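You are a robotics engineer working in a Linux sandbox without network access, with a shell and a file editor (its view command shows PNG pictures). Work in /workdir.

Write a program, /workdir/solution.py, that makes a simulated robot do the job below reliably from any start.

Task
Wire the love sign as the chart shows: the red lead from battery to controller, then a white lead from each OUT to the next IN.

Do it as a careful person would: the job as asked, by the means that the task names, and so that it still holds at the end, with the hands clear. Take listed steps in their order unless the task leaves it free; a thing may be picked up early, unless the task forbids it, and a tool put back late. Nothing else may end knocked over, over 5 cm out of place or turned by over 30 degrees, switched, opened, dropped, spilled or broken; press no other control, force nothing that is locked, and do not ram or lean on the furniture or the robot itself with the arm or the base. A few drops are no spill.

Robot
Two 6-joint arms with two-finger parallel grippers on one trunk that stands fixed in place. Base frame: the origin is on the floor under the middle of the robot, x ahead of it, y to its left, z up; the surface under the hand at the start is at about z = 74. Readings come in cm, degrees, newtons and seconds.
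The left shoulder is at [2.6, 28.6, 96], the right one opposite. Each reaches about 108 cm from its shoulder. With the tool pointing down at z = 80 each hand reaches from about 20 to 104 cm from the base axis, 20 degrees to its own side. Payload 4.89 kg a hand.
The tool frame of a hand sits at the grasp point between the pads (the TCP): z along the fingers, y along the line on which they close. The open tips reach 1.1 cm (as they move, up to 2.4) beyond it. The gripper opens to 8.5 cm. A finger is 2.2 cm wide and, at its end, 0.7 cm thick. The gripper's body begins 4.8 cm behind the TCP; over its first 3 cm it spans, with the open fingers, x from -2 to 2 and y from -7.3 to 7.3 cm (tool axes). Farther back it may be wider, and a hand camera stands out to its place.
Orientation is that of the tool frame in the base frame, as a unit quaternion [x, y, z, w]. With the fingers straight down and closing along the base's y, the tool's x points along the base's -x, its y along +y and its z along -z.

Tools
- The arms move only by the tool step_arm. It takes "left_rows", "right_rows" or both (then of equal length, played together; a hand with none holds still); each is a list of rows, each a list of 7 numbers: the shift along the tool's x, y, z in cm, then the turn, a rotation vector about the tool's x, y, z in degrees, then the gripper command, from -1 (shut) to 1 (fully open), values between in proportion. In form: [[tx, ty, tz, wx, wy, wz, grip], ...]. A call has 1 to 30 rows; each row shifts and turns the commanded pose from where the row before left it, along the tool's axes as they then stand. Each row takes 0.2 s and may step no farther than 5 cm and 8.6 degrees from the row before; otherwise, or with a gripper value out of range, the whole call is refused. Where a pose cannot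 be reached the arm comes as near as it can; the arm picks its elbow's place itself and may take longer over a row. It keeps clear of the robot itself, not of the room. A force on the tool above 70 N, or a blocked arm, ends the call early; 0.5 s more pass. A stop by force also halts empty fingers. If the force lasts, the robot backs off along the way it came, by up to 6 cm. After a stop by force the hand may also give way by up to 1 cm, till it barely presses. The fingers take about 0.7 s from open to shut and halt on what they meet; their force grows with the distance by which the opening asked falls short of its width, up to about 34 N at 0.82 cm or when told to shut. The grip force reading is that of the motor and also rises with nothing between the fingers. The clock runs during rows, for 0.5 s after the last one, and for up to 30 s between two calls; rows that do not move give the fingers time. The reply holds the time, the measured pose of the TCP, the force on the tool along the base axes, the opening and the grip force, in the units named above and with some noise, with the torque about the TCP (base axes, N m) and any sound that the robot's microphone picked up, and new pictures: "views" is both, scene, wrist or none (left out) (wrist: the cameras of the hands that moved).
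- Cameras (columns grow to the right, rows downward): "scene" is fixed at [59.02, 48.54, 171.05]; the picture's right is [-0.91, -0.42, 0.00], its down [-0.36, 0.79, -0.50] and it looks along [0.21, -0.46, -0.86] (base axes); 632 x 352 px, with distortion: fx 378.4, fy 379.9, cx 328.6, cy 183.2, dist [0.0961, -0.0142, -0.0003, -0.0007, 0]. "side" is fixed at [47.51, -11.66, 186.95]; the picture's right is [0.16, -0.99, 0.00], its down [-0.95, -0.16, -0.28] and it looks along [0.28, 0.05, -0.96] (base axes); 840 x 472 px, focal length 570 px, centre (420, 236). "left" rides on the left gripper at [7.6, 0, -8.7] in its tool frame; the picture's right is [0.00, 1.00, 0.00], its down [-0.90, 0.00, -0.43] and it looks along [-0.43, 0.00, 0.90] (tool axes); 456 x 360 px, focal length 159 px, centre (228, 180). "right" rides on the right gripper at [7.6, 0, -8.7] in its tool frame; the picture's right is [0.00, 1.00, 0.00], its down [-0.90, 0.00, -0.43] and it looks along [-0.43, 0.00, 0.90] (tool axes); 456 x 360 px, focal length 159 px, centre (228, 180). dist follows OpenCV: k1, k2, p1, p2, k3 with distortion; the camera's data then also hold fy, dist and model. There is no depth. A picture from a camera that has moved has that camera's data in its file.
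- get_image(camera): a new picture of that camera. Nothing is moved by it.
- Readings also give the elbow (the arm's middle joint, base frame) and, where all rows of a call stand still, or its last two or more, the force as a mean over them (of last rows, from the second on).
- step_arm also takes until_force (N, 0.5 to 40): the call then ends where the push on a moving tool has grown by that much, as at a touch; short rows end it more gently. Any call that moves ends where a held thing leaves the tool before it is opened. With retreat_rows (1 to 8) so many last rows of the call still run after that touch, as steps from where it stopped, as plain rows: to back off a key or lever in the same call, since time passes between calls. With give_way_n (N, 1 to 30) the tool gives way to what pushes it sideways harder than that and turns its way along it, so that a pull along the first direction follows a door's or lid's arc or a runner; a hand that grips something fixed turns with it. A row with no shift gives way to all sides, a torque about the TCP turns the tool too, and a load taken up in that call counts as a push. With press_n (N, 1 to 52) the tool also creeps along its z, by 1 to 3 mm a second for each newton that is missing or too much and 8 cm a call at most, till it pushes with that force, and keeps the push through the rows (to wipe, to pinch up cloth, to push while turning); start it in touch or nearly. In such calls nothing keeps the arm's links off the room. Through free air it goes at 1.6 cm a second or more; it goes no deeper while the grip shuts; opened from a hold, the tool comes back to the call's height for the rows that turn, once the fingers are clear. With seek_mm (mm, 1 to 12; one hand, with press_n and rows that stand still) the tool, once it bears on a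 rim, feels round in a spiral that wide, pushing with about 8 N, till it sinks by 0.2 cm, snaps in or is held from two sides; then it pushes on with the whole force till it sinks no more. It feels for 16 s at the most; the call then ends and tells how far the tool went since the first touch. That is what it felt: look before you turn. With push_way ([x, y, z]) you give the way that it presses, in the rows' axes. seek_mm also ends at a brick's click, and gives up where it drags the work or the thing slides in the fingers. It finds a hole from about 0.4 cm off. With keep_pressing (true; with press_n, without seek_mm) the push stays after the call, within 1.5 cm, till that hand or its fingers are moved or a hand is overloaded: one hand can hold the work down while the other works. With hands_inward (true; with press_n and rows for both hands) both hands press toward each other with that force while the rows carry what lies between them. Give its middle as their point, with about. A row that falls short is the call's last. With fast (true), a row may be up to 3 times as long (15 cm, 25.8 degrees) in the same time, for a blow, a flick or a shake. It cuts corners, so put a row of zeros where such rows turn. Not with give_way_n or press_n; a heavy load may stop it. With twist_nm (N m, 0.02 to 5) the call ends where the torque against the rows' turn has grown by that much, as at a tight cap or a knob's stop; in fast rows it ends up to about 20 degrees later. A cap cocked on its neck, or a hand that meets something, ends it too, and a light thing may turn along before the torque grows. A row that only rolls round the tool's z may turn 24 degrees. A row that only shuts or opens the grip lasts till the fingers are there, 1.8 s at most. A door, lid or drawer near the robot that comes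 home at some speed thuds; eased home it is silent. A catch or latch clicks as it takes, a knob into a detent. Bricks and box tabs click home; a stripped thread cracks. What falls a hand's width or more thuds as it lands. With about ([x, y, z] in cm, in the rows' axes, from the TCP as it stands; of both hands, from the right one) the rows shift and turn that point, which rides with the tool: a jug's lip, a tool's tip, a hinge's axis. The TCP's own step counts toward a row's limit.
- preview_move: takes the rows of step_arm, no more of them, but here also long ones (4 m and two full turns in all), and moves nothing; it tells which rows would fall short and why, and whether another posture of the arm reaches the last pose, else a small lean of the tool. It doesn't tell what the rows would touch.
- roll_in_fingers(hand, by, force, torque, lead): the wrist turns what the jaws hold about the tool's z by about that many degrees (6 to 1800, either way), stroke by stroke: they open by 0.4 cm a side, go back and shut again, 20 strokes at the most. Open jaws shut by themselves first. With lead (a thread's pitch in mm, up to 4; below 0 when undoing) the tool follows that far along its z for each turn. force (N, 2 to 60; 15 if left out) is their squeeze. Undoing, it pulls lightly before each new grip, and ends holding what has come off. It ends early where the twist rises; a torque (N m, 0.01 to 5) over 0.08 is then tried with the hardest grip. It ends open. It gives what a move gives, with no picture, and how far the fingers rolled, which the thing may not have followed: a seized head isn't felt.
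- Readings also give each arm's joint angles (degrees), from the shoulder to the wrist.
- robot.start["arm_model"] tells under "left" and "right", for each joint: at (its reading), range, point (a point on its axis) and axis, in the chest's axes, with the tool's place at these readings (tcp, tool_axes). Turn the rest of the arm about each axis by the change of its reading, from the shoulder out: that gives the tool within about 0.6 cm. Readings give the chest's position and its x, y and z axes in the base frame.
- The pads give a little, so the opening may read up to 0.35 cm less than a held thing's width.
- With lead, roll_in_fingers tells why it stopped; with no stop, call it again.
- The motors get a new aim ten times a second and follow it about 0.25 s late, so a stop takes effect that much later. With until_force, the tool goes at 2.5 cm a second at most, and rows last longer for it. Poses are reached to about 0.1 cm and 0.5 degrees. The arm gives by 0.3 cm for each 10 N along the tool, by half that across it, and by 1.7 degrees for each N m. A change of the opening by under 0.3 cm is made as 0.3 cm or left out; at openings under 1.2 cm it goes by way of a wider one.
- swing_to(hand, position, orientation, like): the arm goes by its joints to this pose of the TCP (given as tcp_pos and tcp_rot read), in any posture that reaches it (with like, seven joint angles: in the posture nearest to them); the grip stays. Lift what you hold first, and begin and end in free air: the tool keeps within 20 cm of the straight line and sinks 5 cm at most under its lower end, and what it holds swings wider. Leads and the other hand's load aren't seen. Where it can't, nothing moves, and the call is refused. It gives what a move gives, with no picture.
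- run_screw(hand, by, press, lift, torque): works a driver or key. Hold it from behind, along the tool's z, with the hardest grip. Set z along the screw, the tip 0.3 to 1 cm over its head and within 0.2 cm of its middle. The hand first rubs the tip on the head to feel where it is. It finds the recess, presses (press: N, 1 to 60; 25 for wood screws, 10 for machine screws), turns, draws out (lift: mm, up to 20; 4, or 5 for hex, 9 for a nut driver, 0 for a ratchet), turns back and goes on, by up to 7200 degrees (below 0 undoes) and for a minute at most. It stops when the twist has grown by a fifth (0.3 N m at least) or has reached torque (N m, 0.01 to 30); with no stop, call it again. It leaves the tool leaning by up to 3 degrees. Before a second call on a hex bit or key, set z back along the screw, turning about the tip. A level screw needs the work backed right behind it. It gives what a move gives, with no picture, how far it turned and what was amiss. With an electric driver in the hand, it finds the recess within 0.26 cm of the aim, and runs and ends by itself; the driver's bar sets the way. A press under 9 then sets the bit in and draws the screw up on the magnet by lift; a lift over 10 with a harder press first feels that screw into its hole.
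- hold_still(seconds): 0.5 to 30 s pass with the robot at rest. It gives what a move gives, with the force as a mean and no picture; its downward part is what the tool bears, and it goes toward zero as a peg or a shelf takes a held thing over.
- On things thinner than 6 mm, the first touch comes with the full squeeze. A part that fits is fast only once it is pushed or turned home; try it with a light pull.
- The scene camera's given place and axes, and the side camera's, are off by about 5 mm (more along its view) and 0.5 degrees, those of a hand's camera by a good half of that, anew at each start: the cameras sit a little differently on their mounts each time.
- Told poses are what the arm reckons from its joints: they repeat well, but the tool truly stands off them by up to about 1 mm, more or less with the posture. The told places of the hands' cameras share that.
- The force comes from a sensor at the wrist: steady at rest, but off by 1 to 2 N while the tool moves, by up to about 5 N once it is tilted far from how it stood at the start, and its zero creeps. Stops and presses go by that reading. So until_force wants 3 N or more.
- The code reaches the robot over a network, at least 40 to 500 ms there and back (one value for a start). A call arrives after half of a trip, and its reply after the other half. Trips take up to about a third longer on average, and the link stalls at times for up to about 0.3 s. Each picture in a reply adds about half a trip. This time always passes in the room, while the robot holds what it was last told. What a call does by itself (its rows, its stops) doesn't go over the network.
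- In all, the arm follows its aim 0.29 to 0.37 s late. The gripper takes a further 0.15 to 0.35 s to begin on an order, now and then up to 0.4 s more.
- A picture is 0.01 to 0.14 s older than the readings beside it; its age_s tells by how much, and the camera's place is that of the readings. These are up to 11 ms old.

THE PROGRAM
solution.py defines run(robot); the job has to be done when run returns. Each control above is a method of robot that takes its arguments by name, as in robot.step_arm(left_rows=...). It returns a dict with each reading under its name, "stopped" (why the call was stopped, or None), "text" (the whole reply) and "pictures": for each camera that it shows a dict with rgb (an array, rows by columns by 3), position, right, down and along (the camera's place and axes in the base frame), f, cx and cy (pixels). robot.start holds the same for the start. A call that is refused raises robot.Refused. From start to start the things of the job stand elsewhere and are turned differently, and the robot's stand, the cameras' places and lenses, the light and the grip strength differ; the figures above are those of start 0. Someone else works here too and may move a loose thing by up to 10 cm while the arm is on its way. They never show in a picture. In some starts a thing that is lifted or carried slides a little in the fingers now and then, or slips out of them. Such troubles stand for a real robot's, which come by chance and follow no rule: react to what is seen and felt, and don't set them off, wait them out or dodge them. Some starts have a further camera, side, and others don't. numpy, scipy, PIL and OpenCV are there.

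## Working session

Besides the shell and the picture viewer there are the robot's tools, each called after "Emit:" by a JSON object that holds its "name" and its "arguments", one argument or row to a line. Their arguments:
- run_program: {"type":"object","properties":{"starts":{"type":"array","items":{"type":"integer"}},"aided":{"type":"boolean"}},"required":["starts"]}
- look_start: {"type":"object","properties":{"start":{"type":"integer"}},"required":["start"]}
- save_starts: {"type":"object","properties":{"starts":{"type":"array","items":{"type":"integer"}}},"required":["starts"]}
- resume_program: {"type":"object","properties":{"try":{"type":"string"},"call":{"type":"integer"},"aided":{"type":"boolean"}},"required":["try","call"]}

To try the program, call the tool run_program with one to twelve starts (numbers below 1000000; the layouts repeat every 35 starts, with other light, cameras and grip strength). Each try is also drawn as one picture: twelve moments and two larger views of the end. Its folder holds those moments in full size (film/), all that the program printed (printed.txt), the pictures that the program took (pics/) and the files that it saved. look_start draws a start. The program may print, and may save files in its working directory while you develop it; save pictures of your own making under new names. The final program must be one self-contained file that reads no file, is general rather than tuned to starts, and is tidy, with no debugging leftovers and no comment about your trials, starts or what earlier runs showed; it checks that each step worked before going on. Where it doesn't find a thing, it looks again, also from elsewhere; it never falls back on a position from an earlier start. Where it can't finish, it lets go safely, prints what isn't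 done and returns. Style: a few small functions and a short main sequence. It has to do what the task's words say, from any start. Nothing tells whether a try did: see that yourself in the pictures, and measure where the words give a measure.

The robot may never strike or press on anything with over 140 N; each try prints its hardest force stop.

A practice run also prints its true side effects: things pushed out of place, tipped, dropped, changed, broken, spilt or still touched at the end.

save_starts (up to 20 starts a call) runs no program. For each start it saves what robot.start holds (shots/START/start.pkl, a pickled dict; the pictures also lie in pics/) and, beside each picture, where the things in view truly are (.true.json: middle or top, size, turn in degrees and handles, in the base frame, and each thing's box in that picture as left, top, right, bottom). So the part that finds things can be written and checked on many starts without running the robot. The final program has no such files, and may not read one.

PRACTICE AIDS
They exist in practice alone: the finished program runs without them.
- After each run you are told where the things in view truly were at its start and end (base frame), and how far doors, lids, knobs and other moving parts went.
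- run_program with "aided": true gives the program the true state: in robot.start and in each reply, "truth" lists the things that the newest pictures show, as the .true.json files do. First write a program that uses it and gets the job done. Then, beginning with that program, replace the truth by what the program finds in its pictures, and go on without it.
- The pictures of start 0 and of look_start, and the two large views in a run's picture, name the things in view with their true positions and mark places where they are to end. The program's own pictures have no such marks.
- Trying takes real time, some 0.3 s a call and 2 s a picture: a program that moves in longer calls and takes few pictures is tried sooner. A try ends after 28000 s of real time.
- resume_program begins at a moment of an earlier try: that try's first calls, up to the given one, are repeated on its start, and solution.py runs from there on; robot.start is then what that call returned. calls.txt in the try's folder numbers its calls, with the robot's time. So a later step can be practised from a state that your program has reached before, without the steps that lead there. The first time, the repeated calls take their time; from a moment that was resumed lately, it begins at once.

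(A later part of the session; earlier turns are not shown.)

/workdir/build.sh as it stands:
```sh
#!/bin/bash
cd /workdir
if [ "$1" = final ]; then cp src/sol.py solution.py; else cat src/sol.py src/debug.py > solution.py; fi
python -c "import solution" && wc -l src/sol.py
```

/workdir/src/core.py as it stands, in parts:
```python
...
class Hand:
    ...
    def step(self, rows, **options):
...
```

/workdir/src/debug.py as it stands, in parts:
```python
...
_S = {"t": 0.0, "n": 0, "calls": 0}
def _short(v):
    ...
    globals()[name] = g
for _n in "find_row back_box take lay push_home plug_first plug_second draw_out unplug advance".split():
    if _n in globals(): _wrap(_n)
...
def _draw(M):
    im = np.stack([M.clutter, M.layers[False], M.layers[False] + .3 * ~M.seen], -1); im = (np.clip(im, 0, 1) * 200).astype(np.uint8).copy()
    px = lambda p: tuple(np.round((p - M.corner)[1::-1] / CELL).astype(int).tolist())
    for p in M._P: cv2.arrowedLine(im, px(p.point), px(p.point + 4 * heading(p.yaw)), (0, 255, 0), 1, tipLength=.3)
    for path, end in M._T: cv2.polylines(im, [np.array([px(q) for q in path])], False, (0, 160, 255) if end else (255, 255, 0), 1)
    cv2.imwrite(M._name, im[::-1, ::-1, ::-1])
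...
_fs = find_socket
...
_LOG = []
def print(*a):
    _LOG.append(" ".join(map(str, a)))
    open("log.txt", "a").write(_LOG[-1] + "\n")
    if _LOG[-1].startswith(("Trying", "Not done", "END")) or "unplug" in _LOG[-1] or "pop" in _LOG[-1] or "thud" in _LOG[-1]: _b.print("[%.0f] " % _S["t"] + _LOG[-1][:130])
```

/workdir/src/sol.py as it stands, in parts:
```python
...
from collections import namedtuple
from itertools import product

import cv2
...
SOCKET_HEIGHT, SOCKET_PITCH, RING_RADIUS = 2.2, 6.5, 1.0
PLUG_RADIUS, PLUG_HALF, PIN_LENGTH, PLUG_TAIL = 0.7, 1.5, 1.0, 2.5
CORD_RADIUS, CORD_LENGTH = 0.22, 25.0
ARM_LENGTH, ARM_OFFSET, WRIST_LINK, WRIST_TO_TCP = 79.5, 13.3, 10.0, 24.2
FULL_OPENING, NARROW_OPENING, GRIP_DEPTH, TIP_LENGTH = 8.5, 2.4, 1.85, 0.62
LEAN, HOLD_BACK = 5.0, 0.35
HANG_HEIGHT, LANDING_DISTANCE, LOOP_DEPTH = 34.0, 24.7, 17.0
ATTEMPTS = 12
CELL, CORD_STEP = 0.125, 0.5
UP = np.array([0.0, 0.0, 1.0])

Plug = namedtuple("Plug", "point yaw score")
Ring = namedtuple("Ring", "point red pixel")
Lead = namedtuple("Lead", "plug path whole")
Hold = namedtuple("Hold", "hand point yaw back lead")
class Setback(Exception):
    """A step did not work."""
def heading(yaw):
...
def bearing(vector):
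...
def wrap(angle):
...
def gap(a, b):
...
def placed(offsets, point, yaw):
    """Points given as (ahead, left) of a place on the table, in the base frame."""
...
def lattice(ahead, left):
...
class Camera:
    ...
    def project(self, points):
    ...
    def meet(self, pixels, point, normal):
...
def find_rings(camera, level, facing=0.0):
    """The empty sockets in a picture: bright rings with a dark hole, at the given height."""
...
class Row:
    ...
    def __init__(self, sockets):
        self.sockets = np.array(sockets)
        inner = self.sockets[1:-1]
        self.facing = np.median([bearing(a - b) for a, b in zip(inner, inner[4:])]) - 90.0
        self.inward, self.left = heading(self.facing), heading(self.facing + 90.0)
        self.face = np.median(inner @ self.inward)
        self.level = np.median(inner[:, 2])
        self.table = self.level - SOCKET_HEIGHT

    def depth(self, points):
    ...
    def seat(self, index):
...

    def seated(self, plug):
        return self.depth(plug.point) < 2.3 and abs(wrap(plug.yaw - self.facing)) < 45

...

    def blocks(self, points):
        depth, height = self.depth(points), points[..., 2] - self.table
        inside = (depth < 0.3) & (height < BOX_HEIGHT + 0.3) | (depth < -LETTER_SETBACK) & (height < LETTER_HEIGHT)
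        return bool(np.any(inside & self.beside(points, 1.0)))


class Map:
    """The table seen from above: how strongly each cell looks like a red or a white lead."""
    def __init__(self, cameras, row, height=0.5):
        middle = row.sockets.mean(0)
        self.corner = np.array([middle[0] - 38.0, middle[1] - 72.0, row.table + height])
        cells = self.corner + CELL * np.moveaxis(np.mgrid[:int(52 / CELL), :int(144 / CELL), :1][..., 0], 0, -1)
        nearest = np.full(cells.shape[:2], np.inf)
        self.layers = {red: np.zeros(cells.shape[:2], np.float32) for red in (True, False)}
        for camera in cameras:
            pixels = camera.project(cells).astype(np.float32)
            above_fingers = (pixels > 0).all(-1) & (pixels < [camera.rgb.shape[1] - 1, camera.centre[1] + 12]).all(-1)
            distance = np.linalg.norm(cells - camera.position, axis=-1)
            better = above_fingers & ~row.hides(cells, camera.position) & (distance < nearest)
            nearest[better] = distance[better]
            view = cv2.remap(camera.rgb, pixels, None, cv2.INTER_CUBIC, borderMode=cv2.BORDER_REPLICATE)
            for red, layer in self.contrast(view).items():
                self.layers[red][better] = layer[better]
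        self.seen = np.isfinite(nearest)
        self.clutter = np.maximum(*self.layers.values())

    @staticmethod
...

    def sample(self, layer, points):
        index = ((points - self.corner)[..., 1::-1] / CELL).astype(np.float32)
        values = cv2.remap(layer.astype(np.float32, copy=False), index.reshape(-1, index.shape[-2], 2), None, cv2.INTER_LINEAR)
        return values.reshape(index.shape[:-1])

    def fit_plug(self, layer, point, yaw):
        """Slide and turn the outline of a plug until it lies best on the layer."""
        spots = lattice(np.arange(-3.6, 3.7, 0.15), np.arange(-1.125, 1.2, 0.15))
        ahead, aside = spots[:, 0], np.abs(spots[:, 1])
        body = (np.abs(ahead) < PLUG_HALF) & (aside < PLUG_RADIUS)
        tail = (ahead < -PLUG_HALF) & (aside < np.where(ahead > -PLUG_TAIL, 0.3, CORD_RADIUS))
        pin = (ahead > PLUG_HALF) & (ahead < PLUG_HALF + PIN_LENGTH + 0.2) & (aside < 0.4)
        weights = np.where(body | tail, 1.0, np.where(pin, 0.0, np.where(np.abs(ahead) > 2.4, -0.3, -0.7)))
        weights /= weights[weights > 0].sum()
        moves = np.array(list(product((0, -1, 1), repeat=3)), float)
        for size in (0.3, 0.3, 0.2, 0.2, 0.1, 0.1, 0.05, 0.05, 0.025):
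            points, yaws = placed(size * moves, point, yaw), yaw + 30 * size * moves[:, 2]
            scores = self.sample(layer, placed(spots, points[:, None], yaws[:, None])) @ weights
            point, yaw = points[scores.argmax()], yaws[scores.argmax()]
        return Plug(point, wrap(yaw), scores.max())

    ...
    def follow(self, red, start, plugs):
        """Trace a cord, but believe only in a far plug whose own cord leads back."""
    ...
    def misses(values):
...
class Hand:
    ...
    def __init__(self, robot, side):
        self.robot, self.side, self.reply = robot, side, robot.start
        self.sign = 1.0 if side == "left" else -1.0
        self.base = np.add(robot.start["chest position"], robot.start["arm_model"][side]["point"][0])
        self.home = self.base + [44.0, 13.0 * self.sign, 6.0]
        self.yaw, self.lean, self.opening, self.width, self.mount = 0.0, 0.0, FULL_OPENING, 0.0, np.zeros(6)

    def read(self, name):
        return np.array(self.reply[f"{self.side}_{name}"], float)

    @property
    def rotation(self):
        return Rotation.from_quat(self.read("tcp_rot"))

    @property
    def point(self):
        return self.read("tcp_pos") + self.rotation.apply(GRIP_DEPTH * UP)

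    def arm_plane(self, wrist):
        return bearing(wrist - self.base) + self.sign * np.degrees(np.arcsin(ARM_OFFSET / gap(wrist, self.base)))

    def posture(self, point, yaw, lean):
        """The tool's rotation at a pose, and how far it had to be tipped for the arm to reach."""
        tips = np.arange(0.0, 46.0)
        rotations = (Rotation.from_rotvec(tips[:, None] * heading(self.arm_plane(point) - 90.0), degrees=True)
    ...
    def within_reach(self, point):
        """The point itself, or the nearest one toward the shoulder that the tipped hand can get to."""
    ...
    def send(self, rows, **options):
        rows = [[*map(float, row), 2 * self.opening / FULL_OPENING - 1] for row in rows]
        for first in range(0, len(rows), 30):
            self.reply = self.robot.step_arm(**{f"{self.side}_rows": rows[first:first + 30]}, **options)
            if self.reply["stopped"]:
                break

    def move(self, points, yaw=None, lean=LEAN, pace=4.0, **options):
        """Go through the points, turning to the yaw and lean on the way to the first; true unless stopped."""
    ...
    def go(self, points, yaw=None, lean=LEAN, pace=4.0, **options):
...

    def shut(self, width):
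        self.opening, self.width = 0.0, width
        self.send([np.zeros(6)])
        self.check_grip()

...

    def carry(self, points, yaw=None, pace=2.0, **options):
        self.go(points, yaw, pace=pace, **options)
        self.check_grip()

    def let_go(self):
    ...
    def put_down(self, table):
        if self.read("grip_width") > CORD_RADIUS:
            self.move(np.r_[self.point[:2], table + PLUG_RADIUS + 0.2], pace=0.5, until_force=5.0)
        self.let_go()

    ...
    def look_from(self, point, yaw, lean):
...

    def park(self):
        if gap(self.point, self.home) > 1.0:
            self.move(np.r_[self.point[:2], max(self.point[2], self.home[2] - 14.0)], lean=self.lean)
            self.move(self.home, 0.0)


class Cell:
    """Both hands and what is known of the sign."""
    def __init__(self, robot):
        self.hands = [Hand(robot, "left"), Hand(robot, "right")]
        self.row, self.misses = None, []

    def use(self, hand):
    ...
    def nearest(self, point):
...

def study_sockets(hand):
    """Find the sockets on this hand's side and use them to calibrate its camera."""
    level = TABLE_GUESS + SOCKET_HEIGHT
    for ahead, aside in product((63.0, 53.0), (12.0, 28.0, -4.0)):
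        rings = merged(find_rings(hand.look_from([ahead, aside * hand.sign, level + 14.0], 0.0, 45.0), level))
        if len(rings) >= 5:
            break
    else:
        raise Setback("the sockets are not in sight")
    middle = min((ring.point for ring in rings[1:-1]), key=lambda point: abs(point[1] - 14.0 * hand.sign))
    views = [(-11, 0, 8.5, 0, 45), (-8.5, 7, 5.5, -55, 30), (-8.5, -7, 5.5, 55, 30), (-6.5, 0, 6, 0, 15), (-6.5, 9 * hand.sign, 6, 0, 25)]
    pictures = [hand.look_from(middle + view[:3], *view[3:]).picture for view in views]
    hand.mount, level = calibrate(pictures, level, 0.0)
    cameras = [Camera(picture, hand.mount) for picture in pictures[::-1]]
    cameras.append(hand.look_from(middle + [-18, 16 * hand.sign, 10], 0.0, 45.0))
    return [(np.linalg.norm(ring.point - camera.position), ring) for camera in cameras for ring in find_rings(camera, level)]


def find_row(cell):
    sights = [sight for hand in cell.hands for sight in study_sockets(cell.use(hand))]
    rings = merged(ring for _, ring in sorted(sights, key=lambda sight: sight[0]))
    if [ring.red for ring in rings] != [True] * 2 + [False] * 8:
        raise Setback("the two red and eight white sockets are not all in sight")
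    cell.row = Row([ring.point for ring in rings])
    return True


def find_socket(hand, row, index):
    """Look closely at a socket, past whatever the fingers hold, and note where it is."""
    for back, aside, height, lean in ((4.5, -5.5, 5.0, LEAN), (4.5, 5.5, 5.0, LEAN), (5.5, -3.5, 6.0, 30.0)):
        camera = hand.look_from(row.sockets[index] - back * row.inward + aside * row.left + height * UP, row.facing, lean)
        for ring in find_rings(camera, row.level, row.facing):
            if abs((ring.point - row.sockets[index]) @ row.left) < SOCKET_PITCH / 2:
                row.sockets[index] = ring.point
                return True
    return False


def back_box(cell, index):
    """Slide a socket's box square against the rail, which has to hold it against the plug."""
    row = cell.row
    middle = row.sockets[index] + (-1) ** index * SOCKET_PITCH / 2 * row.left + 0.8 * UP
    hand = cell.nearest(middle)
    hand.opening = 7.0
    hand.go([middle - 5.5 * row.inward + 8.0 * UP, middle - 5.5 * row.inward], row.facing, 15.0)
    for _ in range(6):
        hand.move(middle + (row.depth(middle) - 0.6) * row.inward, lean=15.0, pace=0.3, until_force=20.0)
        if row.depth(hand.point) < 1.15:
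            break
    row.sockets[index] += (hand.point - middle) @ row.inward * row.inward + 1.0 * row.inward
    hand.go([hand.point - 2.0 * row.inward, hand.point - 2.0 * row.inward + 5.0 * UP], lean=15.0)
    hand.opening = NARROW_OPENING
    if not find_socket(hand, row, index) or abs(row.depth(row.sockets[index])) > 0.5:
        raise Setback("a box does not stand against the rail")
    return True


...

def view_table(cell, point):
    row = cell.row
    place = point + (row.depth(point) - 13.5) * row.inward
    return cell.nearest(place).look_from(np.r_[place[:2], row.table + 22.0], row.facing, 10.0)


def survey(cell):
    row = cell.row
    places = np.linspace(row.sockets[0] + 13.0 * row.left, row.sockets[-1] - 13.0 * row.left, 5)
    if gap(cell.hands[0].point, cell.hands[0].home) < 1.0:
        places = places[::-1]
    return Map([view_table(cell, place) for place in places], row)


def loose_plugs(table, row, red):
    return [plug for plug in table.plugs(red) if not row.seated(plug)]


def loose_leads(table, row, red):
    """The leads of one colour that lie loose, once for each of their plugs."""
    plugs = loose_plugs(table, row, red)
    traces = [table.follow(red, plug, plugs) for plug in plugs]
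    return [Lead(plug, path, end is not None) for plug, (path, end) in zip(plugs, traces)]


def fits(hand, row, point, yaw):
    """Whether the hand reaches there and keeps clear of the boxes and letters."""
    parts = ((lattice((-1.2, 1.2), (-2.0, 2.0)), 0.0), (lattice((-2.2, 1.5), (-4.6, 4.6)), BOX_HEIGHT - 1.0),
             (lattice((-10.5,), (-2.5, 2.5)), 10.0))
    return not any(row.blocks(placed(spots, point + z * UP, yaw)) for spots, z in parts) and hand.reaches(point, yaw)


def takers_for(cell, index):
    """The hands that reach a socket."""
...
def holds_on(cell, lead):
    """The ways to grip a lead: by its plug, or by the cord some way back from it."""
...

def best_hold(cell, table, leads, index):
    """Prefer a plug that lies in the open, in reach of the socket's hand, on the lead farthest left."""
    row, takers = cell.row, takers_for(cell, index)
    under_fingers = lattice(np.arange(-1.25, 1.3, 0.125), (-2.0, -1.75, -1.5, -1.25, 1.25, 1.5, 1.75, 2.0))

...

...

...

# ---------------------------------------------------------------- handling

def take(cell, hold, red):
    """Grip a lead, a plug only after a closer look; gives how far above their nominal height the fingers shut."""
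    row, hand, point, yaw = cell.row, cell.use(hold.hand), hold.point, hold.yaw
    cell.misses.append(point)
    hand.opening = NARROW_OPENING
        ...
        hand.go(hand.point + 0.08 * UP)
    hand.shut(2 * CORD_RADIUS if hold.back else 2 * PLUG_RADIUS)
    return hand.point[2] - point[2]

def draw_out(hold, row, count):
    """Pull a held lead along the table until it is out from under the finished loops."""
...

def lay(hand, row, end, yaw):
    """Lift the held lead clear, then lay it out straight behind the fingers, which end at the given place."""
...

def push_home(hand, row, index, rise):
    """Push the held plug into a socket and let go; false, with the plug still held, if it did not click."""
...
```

```bash
cd /workdir && cp src/sol.py src/sol_v12.py && python - <<'E'
import re
s=open('src/sol.py').read()
def rep(a,b,n=1):
    global s
    assert s.count(a)==n,(s.count(a),a)
    s=s.replace(a,b)
def between(a,b,new):
    global s
    i=s.index(a); j=s.index(b,i) if b else len(s)
    s=s[:i]+new+s[j:]
rep('''from itertools import product
''','''from functools import partial
from itertools import product
''')
rep('''LEAN, HOLD_BACK = 5.0, 0.35
''','''PLUG_GRIP, CORD_GRIP = (1.15, 1.6), (0.1, 0.43)
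LEAN, HOLD_BACK = 5.0, 0.35
''')
rep('FULL_OPENING, NARROW_OPENING, GRIP_DEPTH, TIP_LENGTH = 8.5, 2.4, 1.85, 0.62','FULL_OPENING, NARROW_OPENING, GRIP_DEPTH = 8.5, 2.4, 1.85')
rep('ATTEMPTS = 12\n','ATTEMPTS = 14\n')
rep('''UP = np.array([0.0, 0.0, 1.0])
''','''UP = np.array([0.0, 0.0, 1.0])
BOXES = ("battery", "controller", "l", "o", "v", "e")
''')
rep('Lead = namedtuple("Lead", "plug path whole")','Lead = namedtuple("Lead", "plug path far clutter")')
rep('''        self.sockets = np.array(sockets)
''','''        self.sockets, self.filled = np.array(sockets), np.zeros(len(sockets), bool)
''')
between('    def seated(self, plug):','    def blocks(self','''    def locate(self, rings, index):
        """Take a socket's place from the ring that belongs to it; false if none does."""
        for ring in rings:
            if np.abs((self.sockets - ring.point) @ self.left).argmin() == index and gap(ring.point, self.sockets[index]) < 12.0:
                self.sockets[index] = ring.point
                return True
        return False

    def seated(self, plug):
        aside = np.abs((self.sockets[self.filled] - plug.point) @ self.left)
        return self.depth(plug.point) < 3.0 and abs(wrap(plug.yaw - self.facing)) < 45 and np.any(aside < 1.8)

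    def among_loops(self, points):
        """Which points lie where the finished leads run."""
        middles = self.sockets.reshape(-1, 2, 3).mean(1)[self.filled[::2] & self.filled[1::2]]
        aside = np.abs((points[..., None, :] - middles) @ self.left)
        return np.any(aside < SOCKET_PITCH + 0.3, -1) & (self.depth(points) < LOOP_DEPTH)

''')
rep('''        self.seen = np.isfinite(nearest)
        self.clutter = np.maximum(*self.layers.values())
''','')
between('    def sample(self, layer, points):','    def fit_plug','''    def pixels(self, points):
        return ((points - self.corner)[..., 1::-1] / CELL).astype(np.float32)

    def sample(self, layer, points):
        pixels = self.pixels(points)
        return cv2.remap(layer, pixels.reshape(-1, *pixels.shape[-2:]), None, cv2.INTER_LINEAR).reshape(pixels.shape[:-1])

    def lead(self, plug, path, far):
        """A lead, with a way to look up where all the others lie."""
        others, body = np.maximum(*self.layers.values()), lattice((-PLUG_HALF, PLUG_HALF), (0.0,))
        for points, width in [(path, 1.0)] + [(placed(body, end.point, end.yaw), 2.0) for end in (plug, far) if end]:
            cv2.polylines(others, [self.pixels(points).round().astype(np.int32)], False, 0, int(width / CELL))
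        return Lead(plug, path, far, partial(self.sample, others))

''')
rep('''        self.yaw, self.lean, self.opening, self.width, self.mount = 0.0, 0.0, FULL_OPENING, 0.0, np.zeros(6)
''','''        self.yaw, self.lean, self.mount = 0.0, 0.0, np.zeros(6)
        self.opening, self.widths, self.sounds = FULL_OPENING, None, ""
''')
rep('''    def arm_plane(self, wrist):''','''    @property
    def clicked(self):
        return self.sounds.rfind("snap") > self.sounds.rfind("pop")

    def arm_plane(self, wrist):''')
rep('''            if self.reply["stopped"]:
                break
''','''            self.sounds += str(self.reply.get("heard"))
            if self.reply["stopped"]:
                break
''')
between('    def shut(self, width):','    def carry(self','''    def press(self, way, force, pivot, dip):
        """Push along a level way while dipping the held thing's nose about a point."""
        inverse = self.rotation.inv()
        self.send([[0.0, 0.0, 0.0, 0.0, dip / 3, 0.0]] * 3 + [np.zeros(6)] * 2, press_n=force,
                  push_way=inverse.apply(way).tolist(), about=inverse.apply(pivot - self.read("tcp_pos")).tolist())

    def shut(self, widths):
        self.opening, self.widths, self.sounds = 0.0, widths, ""
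        self.send([np.zeros(6)])
        self.check_grip()

    def check_grip(self):
        if not self.widths[0] < self.read("grip_width") < self.widths[1]:
            raise Setback("the fingers do not hold the lead")

''')
rep('''        if self.read("grip_width") > CORD_RADIUS:
''','''        if self.read("grip_width") > CORD_GRIP[0]:
''')
rep('''        self.row, self.misses = None, []
''','''        self.row, self.surveyed, self.tried, self.sidestep = None, [], [], 0.0
''')
rep('def study_sockets(hand):','def study_sockets(hand, sidestep):')
rep('''    middle = min((ring.point for ring in rings[1:-1]), key=lambda point: abs(point[1] - 14.0 * hand.sign))
''','''    middle = min((ring.point for ring in rings[1:-1]), key=lambda point: abs(point[1] - 14.0 * hand.sign)) + [0.0, sidestep, 0.0]
''')
rep('study_sockets(cell.use(hand))]','study_sockets(cell.use(hand), cell.sidestep)]')
between('def find_socket(','def back_box','''def find_socket(hand, row, index, views=CLOSE_VIEWS):
    """Look at an empty socket from one place after another until it is seen, and note where it is."""
    for back, aside, height, lean in views:
        camera = hand.look_from(row.sockets[index] - back * row.inward + aside * row.left + height * UP, row.facing, lean)
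        if row.locate(find_rings(camera, row.level, row.facing), index):
            return True
    return False


''')
rep('''BOXES = (''','''CLOSE_VIEWS = ((4.5, -5.5, 5.0, LEAN), (4.5, 5.5, 5.0, LEAN), (5.5, -3.5, 6.0, 30.0))
WIDE_VIEWS = ((15.0, -5.0, 9.0, 30.0), (15.0, 9.0, 9.0, 30.0), (15.0, -14.0, 9.0, 30.0))
BOXES = (''')
between('def view_table(','def fits(','''def view_table(cell, point):
    row = cell.row
    place = point + (row.depth(point) - 13.5) * row.inward + cell.sidestep * row.left
    return cell.nearest(place).look_from(np.r_[place[:2], row.table + 22.0], row.facing, 10.0)


def survey(cell, red):
    """The leads of one colour that lie loose, once for each of their plugs."""
    row = cell.row
    places = np.linspace(row.sockets[0] + 13.0 * row.left, row.sockets[-1] - 13.0 * row.left, 5)
    if cell.hands[0].parked:
        places = places[::-1]
    table = Map([view_table(cell, place) for place in places], row)
    cell.surveyed = [plug for plug in table.plugs(red) if not row.seated(plug)]
    return [table.lead(plug, *table.follow(red, plug, cell.surveyed)) for plug in cell.surveyed]


def plugged_leads(cell, camera, sockets):
    """The leads in some sockets, each with its free plug if it has one; plugs that lie as surveyed are not theirs."""
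    row, table, red = cell.row, Map([camera], cell.row), sockets[0] < 2
    tails = [camera.meet(camera.project(row.seat(index) - PLUG_TAIL * row.inward), table.corner, UP) for index in sockets]
    ends = [Plug(tail + PLUG_TAIL * row.inward, row.facing, 1.0) for tail in tails]
    loose = [plug for plug in table.plugs(red) if not row.seated(plug)
             and not any(gap(plug.point, old.point) < 1.0 and abs(wrap(plug.yaw - old.yaw)) < 25 for old in cell.surveyed)]
    traces = [table.follow(red, end, ends + loose) for end in ends]
    return [table.lead(next((plug for plug in loose if plug is found), None), path[::-1], end)
            for end, (path, found) in zip(ends, traces)]


''')
rep('''    def park(self):
        if gap(self.point, self.home) > 1.0:
''','''    @property
    def parked(self):
        return gap(self.point, self.home) < 1.0

    def park(self):
        if not self.parked:
''')
between('def best_hold(','# ---------------------------------------------------------------- handling','''def hold_cost(cell, index, hold):
    """Prefer a plug that lies in the open, in reach of the socket's hand, on the lead farthest left."""
    row, between_fingers = cell.row, lattice(np.arange(-1.25, 1.3, 0.125), np.arange(-2.0, 2.1, 0.25))
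    crowding = np.mean(hold.lead.clutter(placed(between_fingers, hold.point, hold.yaw)) > 0.5)
    return (700 * crowding + 120 * (hold.back > 0) + 3 * hold.back + 40 * (hold.hand not in takers_for(cell, index))
            + 100 * (hold.lead.far is None) + 80 * row.among_loops(hold.point)
            + 60 * sum(gap(hold.point, point) < 2.0 for point in cell.tried)
            - 3 * hold.lead.path.mean(0) @ row.left + 0.2 * gap(hold.point, hold.hand.base))


def place_costs(cell, index, lead, places):
    """For some (point, yaw) places of a lead's plug, best first, how hard it would be to take it there for a socket."""
    row, takers = cell.row, takers_for(cell, index)
    spots = lattice(np.arange(-16.0, 3.1, 0.25), np.arange(-5.0, 5.1, 0.25))
    weights = np.where(spots[:, 0] < -3.0, 0.3 * np.exp(-(spots[:, 1] / 2.0) ** 2), np.exp(-(spots[:, 1] / 3.5) ** 2))
    costs = 2.5 * np.arange(len(places))
    for number, (point, yaw) in enumerate(places):
        point = np.r_[point[:2], row.table + PLUG_RADIUS]
        costs[number] += 1400 * np.average(lead.clutter(placed(spots, point, yaw)), weights=weights)
        for aside in (-2.5, 2.5):
            costs[number] += 120 * (not any(fits(hand, row, point + aside * heading(yaw + 90.0), yaw) for hand in takers))
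    return costs


def best_hold(cell, index, leads, extra_costs):
    options = [(hold_cost(cell, index, hold) + extra, hold) for lead, extra in zip(leads, extra_costs) for hold in holds_on(cell, lead)]
    if not options:
        raise Setback("no lead lies where it can be taken")
    return min(options, key=lambda option: option[0])[1]


''')
rep('cell.misses.append(point)','cell.tried.append(point)')
rep('hand.shut(2 * CORD_RADIUS if hold.back else 2 * PLUG_RADIUS)','hand.shut(CORD_GRIP if hold.back else PLUG_GRIP)')
between('def draw_out(','def lay(','''def draw_out(hand, row, path):
    """Pull a held lead along the table until it is clear of the boxes and out from under the finished loops."""
    start, caught = hand.point, path[row.among_loops(path)]
    end = start + 3.0 * UP - max(0.0, 9.0 - row.depth(start)) * row.inward
    hand.carry([start + 3.0 * UP, end])
    if len(caught):
        way = start - caught.mean(0)
        way = heading(bearing(way - max(0.0, way @ row.inward) * row.inward))
        while row.among_loops(end - np.outer(np.arange(CORD_LENGTH + 6.0), way)).any():
            end = end + way + 0.15 * UP
        hand.carry(hand.within_reach(end), pace=0.5, until_force=5.0)


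''')
between('def push_home(',None,'''def push_in(hand, row):
    hand.move(hand.point + (row.depth(hand.point) - PLUG_HALF - HOLD_BACK + 1.2) * row.inward, pace=0.15, until_force=22.0)


def push_home(hand, row, index, rise):
    """Push the held plug into a socket, rocking it if it sticks, and let go; false, still holding it, if it did not click."""
    if not find_socket(hand, row, index):
        return False
    ready = row.seat(index) - (HOLD_BACK + PIN_LENGTH + 0.8) * row.inward + rise * UP
    hand.carry([ready + 1.5 * UP, ready], row.facing)
    hand.go(ready)
    push_in(hand, row)
    for dip in (0.0, 3.0, 3.0, 3.0, -12.0, -3.0):
        if not hand.clicked:
            hand.press(row.inward, 24.0, hand.point + (HOLD_BACK + PLUG_HALF + PIN_LENGTH / 2) * row.inward, dip)
    if hand.clicked:
        hand.let_go()
    else:
        hand.go([ready, ready - 3.0 * row.inward + 3.0 * UP], pace=1.0)
    return hand.clicked


def plug_first(cell, index):
    """Plug a loose lead into an OUT socket with its other end laid ready, or else lay it where that can be done."""
    row, leads = cell.row, survey(cell, index < 2)
    end, yaws = row.sockets[index] - 5.5 * row.inward + 3.0 * UP, row.facing + np.array([65, 70, 60, 75, 80, 57, 85])
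    landing_costs = partial(place_costs, cell, index + 1, places=[(end - LANDING_DISTANCE * heading(yaw), yaw + 193.0) for yaw in yaws])
    hold = best_hold(cell, index, leads, [landing_costs(lead).min() for lead in leads])
    hand, rise = hold.hand, take(cell, hold, index < 2)
    draw_out(hand, row, hold.lead.path)
    if hold.back == 0 and hand in takers_for(cell, index):
        lay(hand, row, end, yaws[landing_costs(hold.lead).argmin()])
        if push_home(hand, row, index, rise):
            return
    yaw = row.facing - 90.0 * hand.sign
    places = [((row.face - depth) * row.inward + ahead * heading(yaw), yaw) for ahead, depth in product((4, 0, 8), (19, 17, 21, 15, 12))]
    point = places[place_costs(cell, index, hold.lead, places).argmin()][0] - hold.back * heading(yaw)
    lay(hand, row, np.r_[point[:2], hold.point[2] + rise + 0.1], yaw)
    hand.let_go()


def plug_second(cell, index, lead):
    """Plug in the free end of a lead that is plugged in next door, or else move it to where that can be done."""
    row, hold = cell.row, best_hold(cell, index, [lead], [0.0])
    hand, rise = hold.hand, take(cell, hold, index < 2)
    hand.carry(hand.point + 4.0 * UP + 1.5 * heading(bearing(row.sockets[index] - hand.point)))
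    if hold.back == 0 and hand in takers_for(cell, index) and push_home(hand, row, index, rise):
        return
    anchor, side = row.sockets[index ^ 1] - 5.5 * row.inward, (-1) ** index
    yaws = row.facing + side * np.array([115, 125, 105, 135, 100, 145, 160])
    places = [(anchor + distance * heading(yaw), yaw - 15.0 * side) for distance, yaw in product((21.0, 17.0), yaws)]
    point, yaw = places[place_costs(cell, index, lead, places).argmin()]
    point = np.r_[(point - hold.back * heading(yaw))[:2], hold.point[2] + rise + 0.1]
    hand.carry([point + 4.0 * UP, point], yaw)
    hand.let_go()


def correct(cell, index, plug, pull):
    """Grip a plug that sits in a socket, and either pull it out and lay it down or push it back to the rail."""
    row, hand = cell.row, cell.use(takers_for(cell, index)[0])
    point = np.r_[(plug.point - HOLD_BACK * row.inward)[:2], row.level]
    hand.opening = NARROW_OPENING
    hand.go([point + 6.0 * UP, point], row.facing)
    hand.shut(PLUG_GRIP)
    if pull:
        hand.carry([point - 3.0 * row.inward, point - 8.0 * row.inward - (SOCKET_HEIGHT - PLUG_RADIUS - 0.2) * UP], pace=1.0)
    else:
        push_in(hand, row)
    hand.let_go()


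def plug_in_socket(cell, camera, index):
    """The plug that sits in a socket; none if the socket is seen to be empty."""
    row, plug = cell.row, None
    if not row.locate(find_rings(camera, row.level, row.facing), index):
        raised = Map([camera], row, SOCKET_HEIGHT)
        fits = [raised.fit_plug(raised.layers[index < 2], row.seat(index) - back * row.inward, row.facing) for back in (0, 2, 4)]
        plug = next((fit for fit in fits if fit.score > 0.6 and abs(wrap(fit.yaw - row.facing)) < 25), None)
        if not plug and not find_socket(cell.nearest(row.sockets[index]), row, index, WIDE_VIEWS):
            raise Setback("a socket is not in sight")
    row.filled[index] = plug is not None
    return plug


def advance(cell, out):
    """Look at an OUT and the IN after it and do the next thing that they need; true once a lead joins them."""
    row, camera = cell.row, view_table(cell, cell.row.sockets[out + 1] - 5.0 * cell.row.left)
    plugs = {index: plug_in_socket(cell, camera, index) for index in (out, out + 1)}
    filled = [index for index, plug in plugs.items() if plug]
    for index, plug in plugs.items():
        if plug and row.depth(plug.point) > PLUG_HALF + 0.6:
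            return correct(cell, index, plug, pull=False)
        if not plug and row.depth(row.sockets[index]) > 0.8:
            return not back_box(cell, index)
    if not filled:
        return plug_first(cell, out)
    leads = plugged_leads(cell, camera, filled)
    if len(filled) == 1:
        return plug_second(cell, filled[0] ^ 1, leads[0])
    if any(lead.plug for lead in leads):
        return correct(cell, out + 1, plugs[out + 1], pull=True)
    return True


def persist(step, cell, *arguments):
    """Repeat a step until it reports success; after a setback, put down what is held and look from elsewhere."""
    cell.tried, cell.sidestep = [], 0.0
    for attempt in range(ATTEMPTS):
        try:
            if step(cell, *arguments):
                return True
        except Setback as setback:
            print("Trying again:", setback)
            cell.sidestep = (4.0, -4.0, 0.0)[attempt % 3]
            for hand in cell.hands:
                if hand.opening == 0.0:
                    hand.put_down(cell.row.table)
    return False


def run(robot):
    cell, wired = Cell(robot), [False] * 5
    if persist(find_row, cell) and persist(back_box, cell, 9) and persist(back_box, cell, 0):
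        for link in 2 * list(range(5)):
            if link == 0 or wired[0]:
                wired[link] = persist(advance, cell, 2 * link)
    for hand in cell.hands:
        hand.park()
    for link in np.flatnonzero(~np.array(wired)):
        print(f"Not done: the lead from {BOXES[link]} to {BOXES[link + 1]}")
''')
open('src/sol.py','w').write(s)

d=open('src/debug.py').read()
d=d.replace('draw_out unplug advance','draw_out correct advance')
d=d.replace('''    im = np.stack([M.clutter, M.layers[False], M.layers[False] + .3 * ~M.seen], -1)''','''    im = np.stack([np.maximum(*M.layers.values()), M.layers[False], M.layers[False]], -1)''')
d=d.replace('"unplug" in _LOG[-1]','"correct" in _LOG[-1] or "push_home False" in _LOG[-1]')
d=d.replace('def find_socket(hand, row, index):\n    c = _S["calls"]; r = _fs(hand, row, index);','def find_socket(hand, row, index, *a):\n    c = _S["calls"]; r = _fs(hand, row, index, *a);')
d+='''
_pis = plug_in_socket
def plug_in_socket(cell, camera, index):
    r = _pis(cell, camera, index); print("     in", index, _short(r) if r else cell.row.sockets[index]); return r
_pc = place_costs
def place_costs(cell, index, lead, places):
    r = _pc(cell, index, lead, places); print("     costs", _short(lead.plug), r.round().astype(int)); return r
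'''
open('src/debug.py','w').write(d)
E
./build.sh
```

```text
788 src/sol.py
```

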